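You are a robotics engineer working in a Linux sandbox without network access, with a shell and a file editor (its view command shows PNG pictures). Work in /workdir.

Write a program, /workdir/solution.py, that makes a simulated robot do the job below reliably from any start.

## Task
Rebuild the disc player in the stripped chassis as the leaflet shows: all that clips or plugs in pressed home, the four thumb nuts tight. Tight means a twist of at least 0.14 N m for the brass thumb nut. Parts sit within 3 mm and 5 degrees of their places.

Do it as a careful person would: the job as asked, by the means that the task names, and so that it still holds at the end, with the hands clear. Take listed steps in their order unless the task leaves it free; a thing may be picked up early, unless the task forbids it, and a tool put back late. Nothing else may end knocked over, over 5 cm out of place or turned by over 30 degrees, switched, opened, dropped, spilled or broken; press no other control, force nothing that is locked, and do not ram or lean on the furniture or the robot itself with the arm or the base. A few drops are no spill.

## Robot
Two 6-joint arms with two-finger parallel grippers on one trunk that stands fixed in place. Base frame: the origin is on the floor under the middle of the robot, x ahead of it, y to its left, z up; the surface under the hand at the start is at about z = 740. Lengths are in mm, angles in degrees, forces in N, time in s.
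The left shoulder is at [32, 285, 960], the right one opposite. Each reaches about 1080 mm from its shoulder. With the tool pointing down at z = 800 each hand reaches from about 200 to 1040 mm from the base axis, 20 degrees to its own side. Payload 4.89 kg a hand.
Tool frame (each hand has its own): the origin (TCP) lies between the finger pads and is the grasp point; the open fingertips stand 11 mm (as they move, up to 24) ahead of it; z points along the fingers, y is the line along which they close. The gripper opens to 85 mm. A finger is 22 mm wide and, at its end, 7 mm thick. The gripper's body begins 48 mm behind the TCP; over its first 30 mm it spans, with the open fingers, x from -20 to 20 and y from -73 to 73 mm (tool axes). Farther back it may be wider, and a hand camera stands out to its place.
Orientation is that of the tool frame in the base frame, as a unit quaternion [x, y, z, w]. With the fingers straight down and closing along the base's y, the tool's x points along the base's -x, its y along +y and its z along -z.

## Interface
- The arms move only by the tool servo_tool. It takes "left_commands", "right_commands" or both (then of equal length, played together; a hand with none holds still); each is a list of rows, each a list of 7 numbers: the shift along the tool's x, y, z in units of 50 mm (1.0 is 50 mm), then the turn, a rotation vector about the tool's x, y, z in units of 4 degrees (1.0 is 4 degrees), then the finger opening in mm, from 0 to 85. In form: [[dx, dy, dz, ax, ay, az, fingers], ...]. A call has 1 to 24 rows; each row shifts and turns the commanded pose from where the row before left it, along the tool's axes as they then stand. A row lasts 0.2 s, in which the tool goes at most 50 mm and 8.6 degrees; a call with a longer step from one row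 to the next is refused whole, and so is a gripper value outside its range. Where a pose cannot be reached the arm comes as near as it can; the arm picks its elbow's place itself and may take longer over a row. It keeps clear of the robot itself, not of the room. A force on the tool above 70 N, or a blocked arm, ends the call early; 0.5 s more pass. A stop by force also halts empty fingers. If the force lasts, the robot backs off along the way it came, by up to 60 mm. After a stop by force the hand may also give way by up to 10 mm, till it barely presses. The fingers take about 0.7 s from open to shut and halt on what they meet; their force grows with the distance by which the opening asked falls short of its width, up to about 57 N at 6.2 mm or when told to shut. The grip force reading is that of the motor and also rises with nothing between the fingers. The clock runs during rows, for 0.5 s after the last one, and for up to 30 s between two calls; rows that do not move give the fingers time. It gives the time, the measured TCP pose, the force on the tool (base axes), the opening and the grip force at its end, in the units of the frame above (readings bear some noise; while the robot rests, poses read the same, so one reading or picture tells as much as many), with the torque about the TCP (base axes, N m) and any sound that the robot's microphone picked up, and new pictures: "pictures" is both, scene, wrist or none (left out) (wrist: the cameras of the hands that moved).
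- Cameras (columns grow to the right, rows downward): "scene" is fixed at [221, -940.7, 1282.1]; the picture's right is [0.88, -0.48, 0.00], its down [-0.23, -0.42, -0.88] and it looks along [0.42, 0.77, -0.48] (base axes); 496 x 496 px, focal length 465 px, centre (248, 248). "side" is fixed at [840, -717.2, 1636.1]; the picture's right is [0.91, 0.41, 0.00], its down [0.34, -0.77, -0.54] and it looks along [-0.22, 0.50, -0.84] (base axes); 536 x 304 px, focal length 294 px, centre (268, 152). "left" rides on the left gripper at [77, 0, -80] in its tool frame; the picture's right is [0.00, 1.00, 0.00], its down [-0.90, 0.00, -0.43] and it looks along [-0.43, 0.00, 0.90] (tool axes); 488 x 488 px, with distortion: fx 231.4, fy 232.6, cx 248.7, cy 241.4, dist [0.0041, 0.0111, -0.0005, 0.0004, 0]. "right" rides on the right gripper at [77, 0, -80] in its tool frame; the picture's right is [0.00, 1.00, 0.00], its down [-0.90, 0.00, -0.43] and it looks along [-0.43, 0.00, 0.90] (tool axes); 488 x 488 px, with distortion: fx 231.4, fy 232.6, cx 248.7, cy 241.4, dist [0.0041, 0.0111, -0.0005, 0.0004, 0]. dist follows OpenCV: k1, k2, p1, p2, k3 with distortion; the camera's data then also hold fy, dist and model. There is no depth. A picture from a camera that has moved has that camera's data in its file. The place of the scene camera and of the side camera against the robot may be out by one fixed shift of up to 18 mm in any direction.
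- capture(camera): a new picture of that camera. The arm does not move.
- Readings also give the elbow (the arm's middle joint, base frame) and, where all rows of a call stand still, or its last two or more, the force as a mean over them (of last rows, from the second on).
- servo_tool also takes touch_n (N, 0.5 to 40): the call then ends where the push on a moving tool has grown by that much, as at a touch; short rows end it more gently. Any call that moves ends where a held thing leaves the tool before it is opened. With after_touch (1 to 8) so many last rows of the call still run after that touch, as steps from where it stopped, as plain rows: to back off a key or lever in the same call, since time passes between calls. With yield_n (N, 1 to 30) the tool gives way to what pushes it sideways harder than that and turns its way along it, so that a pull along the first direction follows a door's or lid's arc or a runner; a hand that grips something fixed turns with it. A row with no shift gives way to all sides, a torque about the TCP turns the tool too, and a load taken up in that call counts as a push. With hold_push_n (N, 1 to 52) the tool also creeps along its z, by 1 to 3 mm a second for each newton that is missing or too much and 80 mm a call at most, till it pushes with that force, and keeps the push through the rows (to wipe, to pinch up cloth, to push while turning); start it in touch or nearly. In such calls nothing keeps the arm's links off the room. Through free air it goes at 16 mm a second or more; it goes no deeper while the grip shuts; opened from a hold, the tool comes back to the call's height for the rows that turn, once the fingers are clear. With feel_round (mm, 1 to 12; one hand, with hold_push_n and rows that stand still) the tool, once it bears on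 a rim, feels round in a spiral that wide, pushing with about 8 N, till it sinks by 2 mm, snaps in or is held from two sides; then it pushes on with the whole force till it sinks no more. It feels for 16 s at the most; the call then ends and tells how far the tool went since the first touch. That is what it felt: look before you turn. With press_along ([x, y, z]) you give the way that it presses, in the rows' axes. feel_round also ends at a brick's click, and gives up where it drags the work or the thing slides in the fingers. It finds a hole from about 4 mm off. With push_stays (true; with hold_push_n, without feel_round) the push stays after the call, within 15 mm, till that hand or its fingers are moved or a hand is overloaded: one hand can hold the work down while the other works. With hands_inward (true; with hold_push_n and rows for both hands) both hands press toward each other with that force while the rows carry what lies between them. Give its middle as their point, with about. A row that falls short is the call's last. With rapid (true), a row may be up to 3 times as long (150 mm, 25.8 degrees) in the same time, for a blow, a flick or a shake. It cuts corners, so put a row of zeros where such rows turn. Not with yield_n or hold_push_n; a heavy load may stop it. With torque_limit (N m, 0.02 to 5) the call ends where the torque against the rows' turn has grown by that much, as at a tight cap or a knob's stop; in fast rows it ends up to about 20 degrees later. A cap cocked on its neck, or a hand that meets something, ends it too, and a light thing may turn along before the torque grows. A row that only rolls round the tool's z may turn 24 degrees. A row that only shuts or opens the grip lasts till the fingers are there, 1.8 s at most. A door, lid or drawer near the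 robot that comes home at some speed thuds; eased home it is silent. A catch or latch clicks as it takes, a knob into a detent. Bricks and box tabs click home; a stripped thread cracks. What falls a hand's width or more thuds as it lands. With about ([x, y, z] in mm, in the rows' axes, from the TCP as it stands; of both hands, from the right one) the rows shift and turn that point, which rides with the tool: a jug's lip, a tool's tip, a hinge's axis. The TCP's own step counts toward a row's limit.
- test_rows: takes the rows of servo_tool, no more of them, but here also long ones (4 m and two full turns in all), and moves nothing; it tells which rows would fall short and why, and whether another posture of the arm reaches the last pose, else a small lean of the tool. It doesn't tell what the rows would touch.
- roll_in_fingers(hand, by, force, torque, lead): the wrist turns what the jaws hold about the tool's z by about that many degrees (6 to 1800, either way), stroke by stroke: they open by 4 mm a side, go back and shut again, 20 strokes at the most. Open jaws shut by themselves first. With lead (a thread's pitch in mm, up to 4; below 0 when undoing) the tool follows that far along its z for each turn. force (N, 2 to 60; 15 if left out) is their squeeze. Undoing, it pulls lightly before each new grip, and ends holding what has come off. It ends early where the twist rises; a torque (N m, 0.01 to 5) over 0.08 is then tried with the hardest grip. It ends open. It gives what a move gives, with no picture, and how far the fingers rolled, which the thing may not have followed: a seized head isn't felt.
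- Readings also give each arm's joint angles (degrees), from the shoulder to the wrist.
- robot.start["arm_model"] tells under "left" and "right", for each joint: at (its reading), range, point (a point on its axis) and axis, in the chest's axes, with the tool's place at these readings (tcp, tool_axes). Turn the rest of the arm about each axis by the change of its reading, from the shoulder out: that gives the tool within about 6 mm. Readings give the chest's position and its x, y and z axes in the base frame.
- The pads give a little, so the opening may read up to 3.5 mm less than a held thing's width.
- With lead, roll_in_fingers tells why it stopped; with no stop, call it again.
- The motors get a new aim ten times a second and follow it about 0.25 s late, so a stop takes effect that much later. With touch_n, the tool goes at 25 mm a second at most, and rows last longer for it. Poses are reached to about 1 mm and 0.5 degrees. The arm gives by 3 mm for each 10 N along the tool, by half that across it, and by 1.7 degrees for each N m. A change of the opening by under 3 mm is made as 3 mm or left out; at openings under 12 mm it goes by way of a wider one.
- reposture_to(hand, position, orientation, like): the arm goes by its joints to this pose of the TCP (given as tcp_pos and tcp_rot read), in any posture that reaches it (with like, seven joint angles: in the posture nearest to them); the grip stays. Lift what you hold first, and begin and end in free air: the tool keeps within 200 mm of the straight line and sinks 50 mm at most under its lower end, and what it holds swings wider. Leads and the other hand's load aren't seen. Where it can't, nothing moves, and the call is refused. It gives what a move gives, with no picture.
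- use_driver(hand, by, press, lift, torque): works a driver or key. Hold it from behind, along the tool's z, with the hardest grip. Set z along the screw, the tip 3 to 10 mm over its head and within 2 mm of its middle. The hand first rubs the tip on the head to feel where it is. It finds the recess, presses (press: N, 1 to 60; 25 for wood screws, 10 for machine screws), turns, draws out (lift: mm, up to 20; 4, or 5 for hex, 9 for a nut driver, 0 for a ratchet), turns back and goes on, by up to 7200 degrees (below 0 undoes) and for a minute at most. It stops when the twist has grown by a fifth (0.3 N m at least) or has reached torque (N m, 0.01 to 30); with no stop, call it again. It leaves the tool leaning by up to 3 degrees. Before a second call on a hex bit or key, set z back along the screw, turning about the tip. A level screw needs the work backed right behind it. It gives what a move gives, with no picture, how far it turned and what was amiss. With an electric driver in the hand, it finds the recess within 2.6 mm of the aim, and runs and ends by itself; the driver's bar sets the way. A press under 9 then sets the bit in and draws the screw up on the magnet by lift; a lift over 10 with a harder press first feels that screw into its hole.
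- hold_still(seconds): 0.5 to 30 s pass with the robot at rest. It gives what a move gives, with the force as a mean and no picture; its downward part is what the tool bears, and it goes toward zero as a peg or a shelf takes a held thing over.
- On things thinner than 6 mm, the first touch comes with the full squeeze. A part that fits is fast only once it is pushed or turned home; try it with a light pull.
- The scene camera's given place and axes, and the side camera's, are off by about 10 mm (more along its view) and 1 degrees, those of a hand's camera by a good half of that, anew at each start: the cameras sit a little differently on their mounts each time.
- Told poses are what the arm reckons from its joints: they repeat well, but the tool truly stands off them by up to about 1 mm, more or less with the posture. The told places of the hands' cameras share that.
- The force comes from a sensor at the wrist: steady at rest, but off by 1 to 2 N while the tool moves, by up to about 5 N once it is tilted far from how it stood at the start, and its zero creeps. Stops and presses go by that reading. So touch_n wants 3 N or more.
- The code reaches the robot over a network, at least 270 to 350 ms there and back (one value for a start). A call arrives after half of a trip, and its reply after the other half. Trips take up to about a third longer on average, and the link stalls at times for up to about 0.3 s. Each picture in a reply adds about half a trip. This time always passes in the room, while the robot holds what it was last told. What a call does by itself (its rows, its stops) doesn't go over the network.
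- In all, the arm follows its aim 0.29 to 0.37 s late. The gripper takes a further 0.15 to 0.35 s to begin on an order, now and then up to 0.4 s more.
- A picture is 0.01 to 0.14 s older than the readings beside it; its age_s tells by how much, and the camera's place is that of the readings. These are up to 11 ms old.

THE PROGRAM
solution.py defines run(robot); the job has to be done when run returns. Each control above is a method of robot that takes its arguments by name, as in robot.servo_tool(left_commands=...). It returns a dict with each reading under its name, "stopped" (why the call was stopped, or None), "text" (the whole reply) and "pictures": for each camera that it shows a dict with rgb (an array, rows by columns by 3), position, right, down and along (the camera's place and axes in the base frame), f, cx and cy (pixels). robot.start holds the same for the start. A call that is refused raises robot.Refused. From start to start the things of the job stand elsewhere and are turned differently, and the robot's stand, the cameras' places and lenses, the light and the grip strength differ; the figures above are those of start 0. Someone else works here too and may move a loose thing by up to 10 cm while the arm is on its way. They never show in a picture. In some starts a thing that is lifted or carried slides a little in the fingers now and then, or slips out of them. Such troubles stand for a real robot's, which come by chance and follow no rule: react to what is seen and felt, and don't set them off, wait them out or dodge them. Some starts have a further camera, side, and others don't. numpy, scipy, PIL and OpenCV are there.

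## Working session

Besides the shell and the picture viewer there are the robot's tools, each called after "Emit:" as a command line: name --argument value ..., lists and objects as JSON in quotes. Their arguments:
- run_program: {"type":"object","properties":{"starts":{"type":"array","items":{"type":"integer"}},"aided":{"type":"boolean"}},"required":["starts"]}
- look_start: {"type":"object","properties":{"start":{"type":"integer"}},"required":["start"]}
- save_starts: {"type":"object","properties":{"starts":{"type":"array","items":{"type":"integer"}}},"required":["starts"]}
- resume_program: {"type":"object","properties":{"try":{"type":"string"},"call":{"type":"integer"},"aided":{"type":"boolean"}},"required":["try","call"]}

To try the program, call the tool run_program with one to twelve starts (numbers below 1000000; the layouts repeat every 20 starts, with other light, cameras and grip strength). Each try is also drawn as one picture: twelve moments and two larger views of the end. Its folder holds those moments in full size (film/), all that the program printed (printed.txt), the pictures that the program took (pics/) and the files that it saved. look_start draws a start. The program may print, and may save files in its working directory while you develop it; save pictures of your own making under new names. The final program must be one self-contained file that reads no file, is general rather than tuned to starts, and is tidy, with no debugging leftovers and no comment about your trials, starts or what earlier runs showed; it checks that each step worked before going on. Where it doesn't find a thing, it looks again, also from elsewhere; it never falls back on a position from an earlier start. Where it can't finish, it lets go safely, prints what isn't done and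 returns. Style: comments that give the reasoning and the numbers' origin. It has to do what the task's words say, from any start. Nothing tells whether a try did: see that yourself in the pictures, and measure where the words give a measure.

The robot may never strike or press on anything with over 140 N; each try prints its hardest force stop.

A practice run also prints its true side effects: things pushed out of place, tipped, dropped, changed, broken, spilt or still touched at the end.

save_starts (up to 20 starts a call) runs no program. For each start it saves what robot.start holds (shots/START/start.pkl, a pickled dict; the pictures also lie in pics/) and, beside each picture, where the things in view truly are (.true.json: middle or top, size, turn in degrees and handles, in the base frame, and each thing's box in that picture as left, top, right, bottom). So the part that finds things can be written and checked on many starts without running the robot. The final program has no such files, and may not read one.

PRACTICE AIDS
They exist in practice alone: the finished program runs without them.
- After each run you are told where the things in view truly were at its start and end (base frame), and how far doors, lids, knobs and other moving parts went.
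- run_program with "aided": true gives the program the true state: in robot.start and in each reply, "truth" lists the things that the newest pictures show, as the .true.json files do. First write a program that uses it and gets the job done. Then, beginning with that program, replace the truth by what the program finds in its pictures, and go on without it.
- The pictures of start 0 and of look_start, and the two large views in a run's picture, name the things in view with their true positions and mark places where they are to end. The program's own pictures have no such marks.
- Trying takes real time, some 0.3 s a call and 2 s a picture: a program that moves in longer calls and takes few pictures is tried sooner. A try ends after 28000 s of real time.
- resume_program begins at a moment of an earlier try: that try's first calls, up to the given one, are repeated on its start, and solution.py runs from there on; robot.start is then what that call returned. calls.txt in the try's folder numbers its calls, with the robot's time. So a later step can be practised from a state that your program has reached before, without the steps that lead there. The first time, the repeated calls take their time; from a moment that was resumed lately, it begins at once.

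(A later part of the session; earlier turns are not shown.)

```bash
cd /workdir; cat dev/x_shelf.py; cat src/a_geometry.py; cat src/e_arm.py
```

```text
exec(open('/workdir/dev/harness.py').read())
def run(robot):
    job=Job(Proxy(robot));F=job.room.frame=shift(627,-75,748);arm=job.arms[1];out=[]
    job.arms[-1].move([shift(400,-330,1040)@DOWN])
    for x,tilt in itertools.product((-180,-110,-50,0,50,110,180),(-25,0,25)):
        T=F@shift(x,390,90)@turn(Y,tilt)@DOWN
        if arm.joints(T) is None: continue
        arm.move([moved(arm.aim,[0,F[1,3]+380-arm.aim[1,3],0]),T],40,rest=1)
        y=390
        while y<580:
            g=moved(T,(0,y-390,0));J=arm.joints(g)
            if J is None: break
            B=arm.chain(J)[1]
            if (FURNITURE.distance(apply(inverse(F),B[:,:3]))-B[:,3]).min()<36: break
            y+=2
        arm.move([g],stride=20,rest=1)
        for k in range(8):
            ok=arm.move([moved(arm.aim,(0,6,0))],stride=1)
            if 'leant' in arm.reply['text'] or not ok: break
        J=np.delete(arm.reply['left_joint angles'],2);B=arm.chain(J)[1];d=FURNITURE.distance(apply(inverse(F),B[:,:3]))-B[:,3]
        log('P',x,tilt,r1(apply(inverse(F),arm.tool[:3,3])),'gaps',r1(d.reshape(-1,8).min(1)),re.findall(r'the left (.*N)',arm.reply['text'])[:1]);out.append((J,arm.tool,arm.reply['text'],arm.reply['left_elbow'],arm.root))
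    pickle.dump(out,open('probe.pkl','wb'))
import contextlib
import functools
import itertools
import re
from dataclasses import dataclass, replace

import cv2
import numpy as np
from scipy.spatial.transform import Rotation

# ---------------------------------------------------------------------------------------------
# Poses: 4 x 4 matrices, lengths in mm, angles in degrees
# ---------------------------------------------------------------------------------------------

X, Y, Z = np.eye(3)
LEVEL = np.eye(4)


def first(items):
    return items[0]


def pose(position=(0, 0, 0), rotation=None):
    matrix = np.eye(4)
    matrix[:3, 3] = position
    if rotation is not None:
        matrix[:3, :3] = rotation
    return matrix


def shift(x, y, z):
    return pose((x, y, z))


def turn(axis, degrees):
    return pose(rotation=cv2.Rodrigues(np.asarray(axis, float) * np.radians(degrees))[0])


def inverse(matrix):
    return pose(-matrix[:3, :3].T @ matrix[:3, 3], matrix[:3, :3].T)


def apply(matrix, points):
    return np.asarray(points, float) @ matrix[:3, :3].T + matrix[:3, 3]


def twist(step):
    """The pose of a small step: three shifts, then a rotation vector in degrees."""
    return pose(step[:3], cv2.Rodrigues(np.radians(np.asarray(step[3:], float)))[0])


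def step_of(matrix):
    """The reverse of twist()."""
    return np.r_[matrix[:3, 3], Rotation.from_matrix(matrix[:3, :3]).as_rotvec(degrees=True)]


def adjoint(frame):
    """Turns a small step along a frame's axes into the same step along its parent's."""
    rotation = frame[:3, :3]
    lever = np.radians(np.cross(frame[:3, 3], rotation.T).T)
    return np.block([[rotation, lever], [np.zeros((3, 3)), rotation]])


def moved(matrix, offset):
    """The pose shifted along the base axes."""
    return pose(offset) @ matrix


def apart(a, b):
    """Distance and angle between two poses."""
    step = step_of(inverse(a) @ b)
    return np.linalg.norm(step[:3]), np.linalg.norm(step[3:])


def unit(vectors):
    return vectors / np.maximum(np.linalg.norm(vectors, axis=-1, keepdims=True), 1e-9)


def swing(start, end):
    """The least rotation that takes one direction to another."""
    axis = np.cross(start, end)
    if np.linalg.norm(axis) < 1e-9 and start @ end < 0:
        axis = np.cross(start, X if abs(start[0]) < 0.9 else Y)
        return turn(unit(axis), 180)
    return turn(unit(axis), np.degrees(np.arctan2(np.linalg.norm(axis), start @ end)))


def angle(a, b):
    """Between two unit vectors."""
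    return np.degrees(np.arccos(np.clip(a @ b, -1, 1)))


def wrap(degrees):
    return (degrees + 180) % 360 - 180


# ---------------------------------------------------------------------------------------------
# Solids: unions of boxes and cylinders, for seeing and for keeping clear
# ---------------------------------------------------------------------------------------------

def box(material, x, y, z):
    return [(material, -1, *np.sort([x, y, z]).T)]


def rod(material, centre, diameter, span, axis=2):
    """A cylinder along an axis; centre holds its other two coordinates."""
    low = np.insert(np.array(centre, float) - diameter / 2, axis, min(span))
    high = np.insert(np.array(centre, float) + diameter / 2, axis, max(span))
    return [(material, axis, low, high)]


def spot(material, centre, diameter, z):
    """A hole or a printed disc in a face that looks up: only its outline matters."""
    return rod(material, centre, diameter, (z - 0.5, z + 0.1 / diameter))


def mirrored(pieces, axis=1):
    flip = np.where(np.arange(3) == axis, -1, 1)
    return pieces + [(material, along, np.minimum(low * flip, high * flip),
                      np.maximum(low * flip, high * flip))
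                     for material, along, low, high in pieces]


def across(width):
    return -width / 2, width / 2


class Solid:
    def __init__(self, pieces):
        self.pieces = pieces
        self.material = np.array([piece[0] for piece in pieces])
        self.axis, self.low, self.high = (np.array([piece[k] for piece in pieces])
                                          for k in (1, 2, 3))
        self.middle, self.half = (self.low + self.high) / 2, (self.high - self.low) / 2
        self.round = (self.axis[:, None] >= 0) & (self.axis[:, None] != np.arange(3))
        self.radius = (self.half * self.round).max(1)
        self.centre = (self.low.min(0) + self.high.max(0)) / 2
        self.size = self.high.max(0) - self.low.min(0)
        self.extent = np.linalg.norm(self.size) / 2
        self.cache = {}

    def cast(self, origin, rays):
        """Where rays first meet the solid: distance (inf for a miss), piece, and face (the
        axis of its normal, or 3 for a round side)."""
        rays = np.where(np.abs(rays) < 1e-9, 1e-9, rays)
        offset = np.atleast_2d(origin)[:, None] - self.middle
        mid, width = -offset / rays[:, None], self.half / np.abs(rays[:, None])
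        a = np.maximum((rays * rays) @ self.round.T, 1e-12)
        b = (rays[:, None] * offset * self.round).sum(2)
        root = b * b - a * ((offset * offset * self.round).sum(2) - self.radius ** 2)
        chord = np.sqrt(np.maximum(root, 0))
        is_box = self.axis < 0
        enter = np.dstack([mid - width, np.where(is_box, -np.inf, (-b - chord) / a)])
        leave = np.minimum((mid + width).min(2), np.where(is_box, np.inf, (chord - b) / a))
        first = enter.max(2)
        first = np.where((first < leave) & (first > 0), first, np.inf)
        piece, each = first.argmin(1), np.arange(len(rays))
        return first[each, piece], piece, enter[each, piece].argmax(1)

    def distance(self, points, pieces=slice(None)):
        """Signed distance of points from the solid, or from some of its pieces."""
        offset, curved = np.abs(points[:, None] - self.middle[pieces]), self.round[pieces]
        radial = np.sqrt((offset * offset * curved).sum(2)) - self.radius[pieces]
        out = np.dstack([np.where(curved, -1e3, offset - self.half[pieces]),
                         np.where(self.axis[pieces] < 0, -1e3, radial)])
        return (np.linalg.norm(np.maximum(out, 0), axis=2) + np.minimum(out.max(2), 0)).min(1)

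    def least_distance(self, points, limit):
        """The least of these distances, if under limit; what lies far apart is sifted out first."""
        reach = max(limit, 0)
        points = points[(np.abs(points - self.centre) < self.size / 2 + reach).all(1)]
        if len(points):
            near = ((self.low < points.max(0) + reach) & (self.high > points.min(0) - reach)).all(1)
            if near.any():
                return min(limit, self.distance(points, near).min())
        return limit

    def creases(self, spacing):
        """Points along every box edge and cylinder rim, with their tangents."""
        if spacing not in self.cache:
            points, tangents = [], []
            for middle, half, along, radius in zip(self.middle, self.half, self.axis, self.radius):
                for k in range(3) if along < 0 else [along]:
                    w, u, v = np.roll(np.eye(3), -k, axis=0)
                    if along < 0:
                        line = spread(half[k], spacing)[:, None] * w
                        for a, b in itertools.product((-1, 1), repeat=2):
                            points.append(middle + half * (a * u + b * v) + line)
                            tangents.append(np.tile(w, (len(line), 1)))
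                    else:
                        count = max(8, int(2 * np.pi * radius / spacing))
                        phase = np.linspace(0, 2 * np.pi, count, endpoint=False)[:, None]
                        for end in (-1, 1):
                            points.append(middle + end * half * w
                                          + radius * (np.cos(phase) * u + np.sin(phase) * v))
                            tangents.append(np.cos(phase) * v - np.sin(phase) * u)
            self.cache[spacing] = np.vstack(points), np.vstack(tangents)
        return self.cache[spacing]

    def outline(self, eye, spacing):
        """Points on the edges that show from an eye, with their tangents: creases, and the two
        lines along which each cylinder's side turns away."""
        points, tangents = ([each] for each in self.creases(spacing))
        for i in np.flatnonzero(self.axis >= 0):
            w = np.eye(3)[self.axis[i]]
            toward = (eye - self.middle[i]) * self.round[i]
            sine = self.radius[i] / max(np.linalg.norm(toward), 1e-9)
            line = spread(self.half[i] @ w, spacing)[:, None] * w
            for side in (-1, 1) if sine < 1 else ():
                out = unit(toward) * sine + side * np.cross(w, unit(toward)) * np.sqrt(1 - sine ** 2)
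                points.append(self.middle[i] + self.radius[i] * out + line)
                tangents.append(np.tile(w, (len(line), 1)))
        points, tangents = np.vstack(points), np.vstack(tangents)
        # Two rays pass the edge by a hair: it shows if one of them ends there, and if they
        # end on different faces, depths or materials.
        depth, aside = np.linalg.norm(points - eye, axis=1), np.cross(unit(points - eye), tangents)
        (d1, piece1, face1), (d2, piece2, face2) = (
            self.cast(eye, unit(points + side * 0.004 * unit(aside) - eye)) for side in (-1, 1))
        d1, d2 = np.minimum(d1, 1e4), np.minimum(d2, 1e4)
        keep = (np.abs(np.minimum(d1, d2) - depth) < 0.5) & (np.linalg.norm(aside, axis=1) > 0.25)
        keep &= (np.abs(d1 - d2) > 0.7) | (face1 != face2) | (self.material[piece1] != self.material[piece2])
        return points[keep], tangents[keep]


def spread(half, spacing):
    """Even steps from -half to half, short of the ends; none on a line under 2 mm."""
    count = max(1, round(2 * half / spacing)) if half >= 1 else 0
    return half * (2 * (np.arange(count) + 0.5) / max(count, 1) - 1)


def first_hit(things, origin, rays):
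    """Distance along each unit ray to the nearest of the things, given as (solid, pose)."""
    nearest = np.full(len(rays), np.inf)
    for solid, place in things:
        back = inverse(place)
        start, local = apply(back, origin), rays @ back[:3, :3].T
        near = np.linalg.norm(np.cross(solid.centre - start, local), axis=1) < solid.extent
        if near.any():
            nearest[near] = np.minimum(nearest[near], solid.cast(start, local[near])[0])
    return nearest


def clearance(a, b, limit):
    """The gap between two things given as (solid, pose), exact up to limit.

    The nearest points of two such solids lie on a crease of one of them."""
    gap = limit
    if (np.linalg.norm(apply(a[1], a[0].centre) - apply(b[1], b[0].centre))
            > a[0].extent + b[0].extent + limit):
        return gap
    for (one, here), (other, there) in ((a, b), (b, a)):
        if one.extent < 400:  # the furniture's long creases would only cost time
            gap = other.least_distance(apply(inverse(there) @ here, one.creases(3)[0]), gap)
    return gap
# ---------------------------------------------------------------------------------------------
# One arm: its kinematics, its moves and its camera
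# ---------------------------------------------------------------------------------------------

DOWN = pose(rotation=np.diag([-1.0, 1.0, -1.0]))  # fingers down, camera toward the robot


class Trouble(Exception):
    """A step did not work out; it may be tried again."""


class Lost(Trouble):
    """The part is not where it was thought to be."""


class Stuck(Exception):
    """A step did not work out, and trying it again would not help."""


class Eye:
    """A hand camera: told is its pose on the tool as reported, mount the correction to that,
    cast the mat's hue in its pictures."""

    def __init__(self, told):
        self.told, self.mount, self.cast = told, np.eye(4), np.array([-0.2, 0.03])

    @property
    def on_tool(self):
        return self.told @ self.mount


class Arm:
    # Read off robot.start["arm_model"]: link lengths, and how far the upper arm, the forearm
    # and the wrist stand toward the robot's middle from the first joint's axis.
    UPPER, FORE, WRIST, TOOL = 425, 392, 100, 242
    INSETS = 138, 7, 134

    def __init__(self, robot, side):
        self.robot, self.side = robot, side
        self.sign = 1 if side == "left" else -1
        model = robot.start["arm_model"][side]
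        self.root = np.add(robot.start["chest position"], model["point"][0])
        self.limits = np.delete(np.array(model["range"]), 2, axis=0) + (4, -4)  # the third is fixed
        self.snaps = 0
        self.read(robot.start)
        self.aim, self.jaw = self.tool, min(self.opening, 85)
        self.eye = Eye(inverse(self.tool) @ told_place(robot.start["pictures"][side]))

    def read(self, reply):
        self.reply = reply
        self.tool = pose(reply[self.side + "_tcp_pos"],
                         Rotation.from_quat(reply[self.side + "_tcp_rot"]).as_matrix())
        self.opening = reply[self.side + "_opening"]
        self.force = np.array(reply[self.side + "_contact_force"])
        self.snaps += any(line.startswith("heard") and "snap" in line for line in reply["text"].splitlines())

    def joints(self, tool):
        """The six joint angles for a tool pose, elbow up and wrist behind; None if out of reach."""
        wrist = tool[:3, 3] - self.TOOL * tool[:3, 2] - self.root
        radius = np.hypot(*wrist[:2])
        if radius < self.INSETS[2] + 30:
            return None
        heading = np.arctan2(wrist[1], wrist[0]) + self.sign * np.arcsin(self.INSETS[2] / radius)
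        ahead = np.array([np.cos(heading), np.sin(heading), 0])
        left = np.cross(Z, ahead)
        link = unit(np.cross(tool[:3, 2], left))
        x, z = (wrist - self.WRIST * link) @ np.array([ahead, Z]).T
        cosine = (x * x + z * z - self.UPPER ** 2 - self.FORE ** 2) / (2 * self.UPPER * self.FORE)
        if abs(cosine) > 0.985:  # a straight elbow cannot follow small moves
            return None
        elbow = np.arccos(cosine)
        shoulder = np.arctan2(x, z) - np.arctan2(self.FORE * np.sin(elbow), self.UPPER + self.FORE * cosine)
        found = np.degrees([-self.sign * heading, shoulder, elbow,
                            shoulder + elbow + np.arctan2(link[2], link @ ahead),
                            np.arccos(-self.sign * tool[:3, 2] @ left),
                            -self.sign * np.arctan2(link @ tool[:3, 1], -link @ tool[:3, 0])])
        within = (found > self.limits[:, 0]) & (found < self.limits[:, 1])
        return found if within.all() and 25 < found[4] < 155 else None  # the wrist locks at 0 and 180

    def chain(self, joints):
        """The tool pose at these joint angles, and balls (x, y, z, radius) that cover the arm."""
        frame = pose(self.root) @ turn(Z, -self.sign * joints[0])
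        upper = frame @ turn(Y, joints[1])
        fore = upper @ shift(0, 0, self.UPPER) @ turn(Y, joints[2])
        link = fore @ shift(0, -self.sign * self.INSETS[2], self.FORE) @ turn(Y, -joints[3])
        wrist = link @ shift(self.WRIST, 0, 0) @ turn(X, self.sign * (joints[4] - 90))
        tool = wrist @ shift(0, 0, -self.TOOL) @ turn(Z, self.sign * joints[5]) @ DOWN
        a, b, c = -self.sign * np.array(self.INSETS)
        spans = [(upper, (0, a, 150), (0, a, self.UPPER), 62), (fore, (0, b, 0), (0, b, self.FORE), 48),
                 (fore, (0, self.sign * 10, 0), (0, a, 0), 62),
                 (fore, (0, self.sign * 18, self.FORE), (0, c, self.FORE), 46),
                 (link, (-20, 0, 0), (self.WRIST, 0, 0), 46), (wrist, (0, 0, 20), (0, 0, -60), 46)]
        return tool, np.vstack([np.c_[apply(place, np.linspace(start, end, 8)), np.full(8, radius)]
                                for place, start, end, radius in spans])

    def rows(self, poses, jaw, stride):
        """servo_tool's rows through these poses: at most stride mm and 8.3 degrees each."""
        rows, last = [], self.aim
        for goal in poses:
            step = step_of(inverse(last) @ goal)
            count = max(1, int(np.ceil(max(np.linalg.norm(step[:3]) / stride, np.linalg.norm(step[3:]) / 8.3))))
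            start = last
            for k in range(1, count + 1):
                here = start @ twist(step * k / count)
                rows.append(([*(step_of(inverse(last) @ here) / (50, 50, 50, 4, 4, 4)), jaw], here))
                last = here
        return rows

    def move(self, poses, jaw=None, stride=48, rest=0, look=False, **options):
        """Moves through the poses and rests for some rows. Tells whether it got to the end."""
        self.jaw = self.jaw if jaw is None else float(np.clip(jaw, 0, 85))
        rows = self.rows(list(poses) + [poses[-1] if poses else self.aim] * rest, self.jaw, stride)
        while rows:
            now, rows = rows[:24], rows[24:]
            self.read(self.robot.servo_tool(**{self.side + "_commands": [row for row, _ in now]},
                                            pictures="wrist" if look and not rows else "none", **options))
            self.aim = now[-1][1]
            if self.reply["stopped"] or "out of reach" in self.reply["text"]:
                self.aim = self.tool
                if "left the tool" in (self.reply["stopped"] or ""):
                    raise Lost("it slipped out of the fingers")
                return False
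        distance, degrees = apart(self.aim, self.tool)
        if "hold_push_n" in options or (np.linalg.norm(self.force) < 6 and (distance > 3 or degrees > 1.5)):
            self.aim = self.tool  # the robot has shifted its own aim
        return True

    def settle(self, goal, within):
        """Nudges the tool toward a pose. The joints move in steps worth about 1 mm, so a small
        nudge does nothing or too much, and it may take a few."""
        for _ in range(4):
            miss = goal[:3, 3] - self.tool[:3, 3]
            if (np.abs(miss) < within).all():
                break
            self.move([moved(self.aim, 0.6 * miss)])

    def lower(self, distance, force=5, **options):
        """Goes straight down, at 10 mm a second, till it touches. Tells whether it did."""
        return not self.move([moved(self.aim, -distance * Z)], stride=2, touch_n=force, **options)

    def push(self, force, rows=4, **options):
        """Presses straight down, however the tool leans."""
        self.move([], rest=rows, hold_push_n=force, press_along=list(-self.aim[2, :3]), **options)

    def roll(self, degrees, torque, lead):
        """Screws on what the fingers hold, and leaves them open. Tells whether the twist rose to
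        the torque, and how far they rolled."""
        self.read(self.robot.roll_in_fingers(hand=self.side, by=degrees, torque=torque, lead=lead))
        self.aim, self.jaw = self.tool, self.opening
        text = self.reply["text"]
        return "rose to the torque" in text, abs(float(re.search(r"rolled: (\S+)", text)[1]))

    def view(self):
        """The picture that came with the last move, or a new one."""
        pictures = self.reply.get("pictures") or {}
        if self.side not in pictures:
            pictures = self.robot.capture(camera=self.side)["pictures"]
        return View(pictures[self.side], self.eye, self.opening)
```

```bash
cd /workdir; cat src/b_models.py src/bb_kinds.py
```

```text
# ---------------------------------------------------------------------------------------------
# The hand, the workplace and the parts. Sizes that the task does not give were measured in
# the hand cameras' pictures, to about 0.3 mm.
# ---------------------------------------------------------------------------------------------

def fingertip(opening):
    """How far the fingertips stand ahead of the TCP: 11 mm when open, and more as their
    57.5 mm links swing in."""
    return np.sqrt(57.5 ** 2 - (opening / 2 - 5.7) ** 2) - 33


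def pads(opening):
    """The finger pads, true enough to measure by: rubber on a pale core, with round corners."""
    face, tip, pieces = opening / 2, fingertip(opening), []
    for material, span in (("rubber", (face, face + 1.3)), ("core", (face + 1.3, face + 6.5))):
        pieces += (box(material, (-11, 11), span, (tip - 37.5, tip - 4.5))
                   + box(material, (-6.5, 6.5), span, (tip - 37.5, tip))
                   + mirrored(rod(material, (6.5, tip - 4.5), 9, span, axis=1), axis=0))
    return Solid(mirrored(pieces))


@functools.cache
def hand(opening):
    """The room that the hand takes up, in the tool frame; opening in whole millimetres."""
    face, tip = opening / 2, fingertip(opening)
    finger = (box("", (-11, 11), (face, face + 7), (tip - 38, tip))
              + box("", (-8, 8), (face + 7, face + 13), (tip - 40, tip - 4))
              + box("", (-15, 15), (face, face + 31), (tip - 60, tip - 39))
              + box("", (-20, 20), (0, face + 31), (-70, -47))
              + box("", (-20, 20), (0, 60 + opening / 6), (-105, min(tip - 75, -55))))
    return Solid(mirrored(finger) + rod("", (0, 0), 78, (-200, -84))
                 + box("", (-58, -30), (-20, 20), (-127, -76))  # connector
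                 + box("", (30, 70), (-7, 7), (-127, -97))  # the camera's stalk
                 + box("", (63, 100), (-15, 15), (-118, -76)))  # the camera


# The player's frame: origin on the mat under the middle of the chassis, x toward the rear
# wall, y toward the mains board. Each part's own frame lies as the part does in the player.
BENCH, MAT_THICKNESS, FLOOR = 740, 8, 15
MAT = np.array([[-115, -440], [205, 440]])
STUDS = [(64, 64), (64, -48), (-48, 64), (-48, -48)]


def peg(centre, diameter, base, shoulder, top):
    """A post with a snap peg on it."""
    return rod("white", centre, diameter, (base, shoulder)) + rod("white", centre, 3.5, (shoulder, top))


CHASSIS = Solid(
    box("steel", (-100, 100), across(361), (11.5, FLOOR))
    + mirrored(box("steel", (-100, 100), (178.1, 180.5), (FLOOR, 59))
               + box("steel", (-100, -96.7), (169, 178.1), (FLOOR, 45.3))  # the panel's ribs
               + box("steel", (-85.6, -82), (169, 178.1), (FLOOR, 45.3)))
    + box("steel", (97.6, 100), (-180.5, 122.5), (FLOOR, 59))  # the rear wall and its notch
    + box("steel", (97.6, 100), (122.5, 153.7), (FLOOR, 28.8))
    + box("steel", (97.6, 100), (153.7, 180.5), (FLOOR, 59))
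    + sum((peg(centre, 8, FLOOR, 22.5, 29) for centre in
           [*itertools.product((-46, 50), (-91, -165)), *itertools.product((-50, 52), (111, 165))]), [])
    + sum((rod("metal", centre, 5, (FLOOR, 44)) for centre in STUDS), [])
    + sum((box("black", x, y, (FLOOR, 35.4)) for x in ((-74.5, -71.25), (-68.75, -65.5))
           for y in ((-73, -62), (-170, -159))), []))  # the display's guides

# The workplace is furnished round the chassis: mat, bench, wall, shelf, the foam holders that
# the parts come in, and the leaflet on its stand, which is an A3 sheet that leans back.
GROUND = Solid(box("mat", *MAT.T, (-MAT_THICKNESS, 0))
               + box("wood", (-385, 420), (-900, 550), (-60, -MAT_THICKNESS)))
FURNITURE = Solid(box("", (415, 600), (-900, 900), (-60, 900)) + box("", (-1100, -96), (622, 900), (-60, 900)))
SHEET = Solid(box("paper", (0, 0.3), across(420), (0, 297)))
LEAFLET = Solid(box("paper", (-1, 12), across(422), (-6, 300)) + box("paper", (12, 150), across(422), (-6, 200)))
LEAFLET_PLACE = shift(220, 0, -3) @ turn(Y, 30)
TUNER_HOLDER = shift(85.5, -312, 8)
HOLDERS = Solid(
    box("pink", (67, 104), (-316, -308), (0, 8))  # for the tuner
    + sum((box("pink", x, y, (0, 20)) for x in ((144, 152), (154, 162))  # the display
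           for y in ((-420, -410), (-334, -324))), [])
    + sum((box("pink", x, y, (0, 12)) for x in ((143.7, 151.7), (162.3, 170.3))  # the panel
           for y in ((-100, -80), (160, 180))), [])
    + sum((box("pink", x, y, (0, top)) for x, top in (((172, 176.5), 13), ((176.5, 183.5), 8), ((183.5, 188), 13))
           for y in ((275.5, 280.5), (299.5, 304.5))), []))  # and the fuse


def eyelets(xs, y):
    return mirrored(sum((spot("pad", (x, y), 8.8, 1.6) + spot("hole", (x, y), 4.5, 1.6) for x in xs), []))


DECODER = Solid(
    box("green", across(130), across(88), (0, 1.6)) + eyelets((-58, 38), 37)
    + rod("navy", (0, 0), 20, (1.6, 27.6)) + spot("metal", (0, 0), 15.3, 27.6)  # capacitor
    + box("black", (-50, -26), (-11, 15), (1.6, 4.6))  # chip
    + peg((-38, 24), 7, 1.6, 4.4, 11.3) + peg((-38, -20), 7, 1.6, 4.4, 11.3)
    + box("black", (-12, 24.7), (-34.9, -27.1), (1.6, 9.3))  # the tuner's socket
    + box("black", (50.3, 63.3), (-28, 36), (1.6, 15.7)))  # jacks
MAINS = Solid(
    box("brown", across(130), across(68), (0, 1.6)) + eyelets((-58, 44), 27)
    + box("yellow", (-9.8, 17.6), across(25.6), (1.6, 27))  # transformer
    + box("black", (-1, 9), across(26.2), (1.6, 27.3))
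    + rod("black", (47, 0), 19.5, (1.6, 21.6)) + spot("metal", (47, 0), 15, 21.6)  # capacitor
    + mirrored(box("metal", (-44.7, -35.3), (10.4, 17.2), (1.6, 13.4))))  # fuse clips
SWITCH = Solid(
    mirrored(box("black", (1.7, 5.25), across(37.8), (0, 27.8)), axis=0)  # flanges
    + box("black", across(10.5), across(30), (0, 27.8))
    + box("black", (-19.6, -5.25), across(23.6), (0, 23.6))
    + box("red", (5.25, 7.4), across(15.8), (8, 21)))
FUSE = Solid(rod("white", (0, 0), 5.6, (-10, 10), axis=1) + mirrored(rod("metal", (0, 0), 6.2, (10, 16), axis=1)))
TUNER = Solid(
    box("metal", across(42), across(11.6), (0, 26.6))
    + box("metal", (-15, 3), across(2), (-6.6, 0)) + box("metal", (8.5, 15.5), across(2), (-6.6, 0))
    + rod("brass", (0, 18), 7.7, (21, 30), axis=0))
COOLER = Solid(
    box("metal", across(28), across(54), (0, 2.8)) + mirrored(spot("hole", (0, 22), 4.5, 2.8))
    + sum((box("metal", across(28), 4.75 * k + np.array(across(1.5)), (2.8, 21)) for k in range(-3, 4)), []))
DAMPER = Solid(rod("blue", (0, 0), 16, (0, 12)) + rod("hole", (0, 0), 5.6, (-0.02, 12.02)))
DRIVE = Solid(
    box("black", across(136), across(136), (0, 7))
    + mirrored(mirrored(spot("hole", (56, 56), 6, 7)), axis=0)
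    + rod("black", (0, 0), 23.7, (7, 17)) + rod("black", (0, 0), 28.3, (17, 21))  # motor, turntable
    + rod("brass", (0, 0), 12, (21, 23)) + rod("white", (-34, 30), 27, (7, 8.2))  # hub, gear
    + box("metal", (26, 52), across(26), (7, 14)) + box("metal", (-68, -64), across(75.4), (7, 14.7))
    + mirrored(rod("black", (0, 62), 9.8, (7, 23.5)) + rod("black", (0, 62), 3.5, (23.5, 31))))
NUT = Solid(rod("brass", (0, 0), 19.2, (3.2, 12.8)) + rod("brass", (0, 0), 11.5, (0, 3.2))
            + rod("hole", (0, 0), 5.4, (-0.02, 12.82)))
BRIDGE = Solid(
    box("black", across(23.6), across(138), (0, 4)) + mirrored(spot("hole", (0, 62), 4.6, 4))
    + mirrored(box("black", (9.6, 11.8), across(107.5), (4, 8)), axis=0)
    + rod("black", (0, 0), 31.8, (4, 14)) + spot("white", (0, 0), 21.7, 14) + spot("black", (0, 0), 5.8, 14))
DISPLAY = Solid(box("blue", across(1.6), across(100), (0, 36)) + box("glass", (-8.6, -0.8), across(71.6), (12, 32.3)))
PANEL = Solid(
    box("black", across(10), across(355), (0, 46))
    + box("slot", (-5.02, -4.5), (-53.6, 69.6), (24.4, 35.6)) + box("slot", (-5.02, -4.5), (-157, -75), (15.3, 37))
    + sum((rod("button", (y, 24.3), 10.5, (-5.02, -4.5), axis=0) for y in (93, 106, 119, 146)), []))
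# ---------------------------------------------------------------------------------------------
# The kinds of part: how each may lie, how it is held and how it goes in
# ---------------------------------------------------------------------------------------------

@dataclass(eq=False)
class Grip:
    tool: np.ndarray  # the tool's pose in the part's frame
    width: float
    cost: float
    seats: bool  # whether the part may be put in with it, or only be turned over
    short: float  # how far over its goal the part is let go, since the fingers cannot follow


def grips(tip, closings, width, along=-Z, cost=0, seats=True, short=0, aside=()):
    """Grips with the fingertips at this point and the fingers along this direction, that close
    along one of these lines; the camera may be on either side. Where room is short, the
    fingers may also stand aside by one of these distances."""
    along, found = unit(np.array(along, float)), []
    for closing, offset in itertools.product(closings, (0, *aside)):
        centre = tip - along * fingertip(width) + offset * np.cross(closing, along)
        found += [Grip(pose(centre, np.c_[np.cross(line, along), line, along]), width, cost + abs(offset) / 8, seats, short)
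                  for line in (closing, -closing)]
    return found


@dataclass(eq=False)
class Kind:
    name: str
    solid: Solid
    side: int  # where it is looked for first: 1 left of the chassis, -1 right of it, 0 behind
    rests: list  # how it may lie: (rotation, the turn about z after which it looks the same)
    grips: list
    entry: float  # how far over its seat it first meets its pegs, studs or guides
    catch: float = 0  # how far over its seat its clips or its thread hold it up; 0: it has none
    top: tuple = ()  # where the shut fingers press it, and the lines along which they may close
    twins: list = ()  # turns about its middle after which it fits its seat as before
    spin: object = None  # the axis of a round part
    leans: tuple = ()  # by how much it may lean across the mat's edge
    bases: tuple = (-8, 0)  # it lies on the bench or on the mat

    def alike(self, place):
        """This pose and its twins."""
        middle = pose(self.solid.centre)
        return [place] + [place @ middle @ twin @ inverse(middle) for twin in self.twins]

    def nearest(self, place, other):
        """Of all the poses that look like place, the one that is turned most nearly like other."""
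        poses = self.alike(place)
        if self.spin is not None:
            poses = [pose(each[:3, 3], swing(other[:3, :3] @ self.spin, each[:3, :3] @ self.spin)[:3, :3]
                          @ other[:3, :3]) for each in poses]
        return min(poses, key=lambda each: apart(each, other)[1])

    def spun(self, place, step, ahead=X):
        """This pose, its twins and, for a round part, their turns about its axis. The first turn
        has its x downward or, if the axis stands nearly upright, ahead."""
        if self.spin is None:
            return self.alike(place)
        poses = []
        for each in self.alike(place):
            toward = each[:3, :3].T @ (ahead if abs(each[2, :3] @ self.spin) > 0.97 else -Z)
            phase = np.degrees(np.arctan2(toward @ np.cross(self.spin, X), toward @ X))
            poses += [each @ turn(self.spin, phase + k) for k in range(0, 360, step)]
        return poses

    def tumbled(self, place):
        """A round part at the same spot with its axis in all directions, 45 degrees apart."""
        axes = [unit(np.array(axis, float)) for axis in itertools.product((1, 0, -1), repeat=3) if any(axis)]
        return [pose(apply(place, self.solid.centre)) @ swing(Z, axis) @ pose(-self.solid.centre)
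                for axis in axes[:13 if self.twins else 26]]

    def mistakes(self, place):
        """This pose and the one most easily taken for it from afar: end for end."""
        if self.twins:
            return [place]
        middle = pose(apply(place, self.solid.centre))
        return [place, middle @ turn(X if abs(place[2, 2]) > 0.7 and self.spin is Z else Z, 180) @ inverse(middle) @ place]

    def settled(self, place):
        """A pose that is within a fit's error of lying flat, made flat."""
        ups = [place[:3, :3] @ rest[2, :3] for rest, _ in self.rests]
        if self.spin is not None:
            axis = place[:3, :3] @ self.spin
            ups = [np.sign(axis[2]) * axis] * (self.spin is Z) + [unit(Z - axis * axis[2])]
        up = max(ups, key=lambda each: each[2])
        if angle(up, Z) > min(5, 70 / self.solid.extent):
            return place
        middle = pose(apply(place, self.solid.centre))
        return middle @ swing(up, Z) @ inverse(middle) @ place

    def apart(self, a, b):
        middle = pose(self.solid.centre)
        return apart(self.nearest(a, b) @ middle, b @ middle)


ALL_ROUND = [turn(Z, degrees)[:3, 0] for degrees in range(0, 180, 15)]
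HALF_TURN = turn(Z, 180)
UPRIGHT, ON_A_SIDE = [(LEVEL, 360)], [(turn(X, 90), 360), (turn(X, -90), 360)]
# A part that lies on its side is taken with the fingers at 45 degrees, a corner of each pad
# 1 mm over the ground: when the part stands up, they lean as far the other way.
KINDS = {kind.name: kind for kind in [  # large ones first: once found, they cannot pass for small ones
    Kind("front panel", PANEL, 0, UPRIGHT, grips((0, 0, 30), [X], 10),
         entry=44, bases=(0,)),
    Kind("drive", DRIVE, 1, UPRIGHT, grips((0, 0, 15.5), ALL_ROUND, 28.3), entry=17),
    Kind("decoder board", DECODER, -1, UPRIGHT, grips((0, 0, 12), ALL_ROUND, 20),
         entry=6.5, catch=1.5, top=((0, 0, 27.6), ALL_ROUND)),
    Kind("mains board", MAINS, 1, UPRIGHT, grips((3.9, 0, 11), [Y], 26.2) + grips((3.9, 0, 11), [X], 27.4),
         entry=6.5, catch=1.5, top=((3.9, 0, 27.3), ALL_ROUND)),
    Kind("display", DISPLAY, -1, UPRIGHT + [(turn(Y, 90), 360), (turn(Y, -90), 360)],
         grips((-3.9, 0, 23), [X], 9.4) + grips((-9.6, 0, 14.4), [Y], 71.6, (1, 0, -1), short=10)
         + grips((-1.8, 0, 22.2), [Z], 20.3, X, seats=False, aside=(-20, 20)),
         entry=20.4, top=((0, 0, 36), [Y]), leans=(10,)),
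    Kind("clamp bridge", BRIDGE, -1, [(LEVEL, 180)],
         grips((0, 0, 5), [X], 31.8) + grips((0, 0, 9), ALL_ROUND, 31.8, cost=0.7)
         + grips((5.5, 0, 8.8), [Y], 31.8, (0.3, 0, -1), seats=False),
         entry=7.5, catch=2.5, top=((0, 0, 14), ALL_ROUND), twins=[HALF_TURN], leans=(8, 18, 30)),
    Kind("cooler", COOLER, -1, [(LEVEL, 180), (turn(Y, 90), 360)],
         grips((0, 0, 9), [Y], 30) + grips((0, 0, 9), [X], 28, cost=0.5)
         + grips((0, 0, 11), [Y], 30, (0.36, 0, -1), seats=False) + grips((0, 0, 11), [X], 28, (0, 0.36, -1), seats=False),
         entry=6.7, catch=1.5, top=((0, 0, 21), [X, Y]), twins=[HALF_TURN], leans=(18,)),
    Kind("switch", SWITCH, 1, UPRIGHT + ON_A_SIDE + [(turn(Y, -90), 360)], 
         grips((-17.5, 0, 9), [Y], 23.6) + grips((-17.5, 0, 16), [Y], 23.6, cost=0.5)
         + grips((-17, 0, 13), [Y], 23.6, (0.36, 0, -1), seats=False)
         + sum((grips((0, 0, 16), [Y], 37.8, (way * 0.36, 0, -1), seats=False)
                + grips((0, way * 23.5, 15), [X], 10.5, (0, -way * 0.36, -1), seats=False, cost=1)
                + grips((0, way * 26.5, 17), [X], 10.5, (0, way * 0.36, -1), seats=False, cost=1) for way in (-1, 1)), []),
         entry=30.2, leans=(20,)),
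    Kind("tuner", TUNER, -1, UPRIGHT + ON_A_SIDE,
         grips((-3, 0, 23.5), [Y], 11.6)
         + grips((4.5, 3, 10.2), [X], 51, (0, -1, -1), short=3.5) + grips((4.5, -3, 10.2), [X], 51, (0, 1, -1))
         + grips((4.5, -3, 18), [X], 51, -Y, seats=False) + grips((4.5, 3, 18), [X], 51, Y, seats=False),
         entry=6.6, catch=4, top=((0, 0, 26.6), [X, Y]), leans=(15,)),
    Kind("thumb nut", NUT, -1, [(LEVEL, 0), (turn(X, 180), 0), (turn(X, 90), 360)],
         grips((0, 0, 8.5), [Y], 19.2) + grips((5, 0, 5), [Y], 19.2, seats=False)
         + grips((0.8, 0, 5.5), [Y], 19.2, (1, 0, -1), seats=False, short=3)
         + grips((0.8, 0, 10), [Y], 19.2, (1, 0, 1), seats=False, short=5.5)
         + grips((3, 0, 6.4), [Z], 12.8, X, seats=False, aside=(-6, 6)),
         entry=10, catch=5.3, spin=Z, leans=(30,)),
    Kind("damper", DAMPER, 1, [(LEVEL, 0), (turn(X, 90), 180)],
         grips((0, 0, 3), [Y], 16, aside=(5, 8)) + grips((1, 0, 4.5), [Y], 16, (0.36, 0, -1), cost=0.5)
         + grips((6, 0, 5.5), [Y], 16, (0.27, 0, -1), seats=False) + grips((4, 0, 6), [Y], 16, X, seats=False, aside=(6,))
         + grips((-0.8, 0, 4), [Y], 16, (1, 0, -1), seats=False, short=4.5)
         + grips((5, 0, 6), [Z], 12, X, seats=False, aside=(-6, 6))
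         + grips((-1, 0, 6), [Z], 12, X, seats=False, cost=1, aside=(-6, 6)),
         entry=29, twins=[turn(X, 180)], spin=Z, leans=(30,)),
    Kind("fuse", FUSE, 1, [(LEVEL, 180)],
         grips((0, 0, -2), [X], 5.6, short=6.5, aside=(8,)) + grips((0, 19, -1.5), [X], 6.2, seats=False, cost=1)
         + grips((0, 19, -1), [X], 6.2, (0, 0.2, -1), seats=False, cost=1)
         + grips((0, 0, -2), [Y], 32, seats=False, aside=(5, 9)),
         entry=6.5, catch=3, top=((0, 0, 2.8), [Y]), twins=[HALF_TURN], spin=Y, leans=(15,), bases=(-8, 0, 8)),
]}


@dataclass
class Step:
    name: str
    carrier: str  # what the part sits on
    seat: tuple  # where, in the carrier's frame


# The leaflet's steps in their order.
STEPS = ([Step("decoder board", "chassis", (12, -128, 22.9)), Step("mains board", "chassis", (8, 138, 22.9)),
          Step("switch", "chassis", (98.8, 138.1, 29.2)), Step("fuse", "mains board", (-40, 0, 10.6)),
          Step("tuner", "decoder board", (6.35, -31, 9.3)), Step("cooler", "decoder board", (-38, 2, 4.8))]
         + [Step("damper", "chassis", (*stud, FLOOR)) for stud in STUDS] + [Step("drive", "chassis", (8, 8, 27))]
         + [Step("thumb nut", "chassis", (*stud, 34)) for stud in STUDS]
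         + [Step("clamp bridge", "drive", (0, 0, 23.5)), Step("display", "chassis", (-70, -116, FLOOR)),
            Step("front panel", "chassis", (-91, 0, FLOOR))])
```

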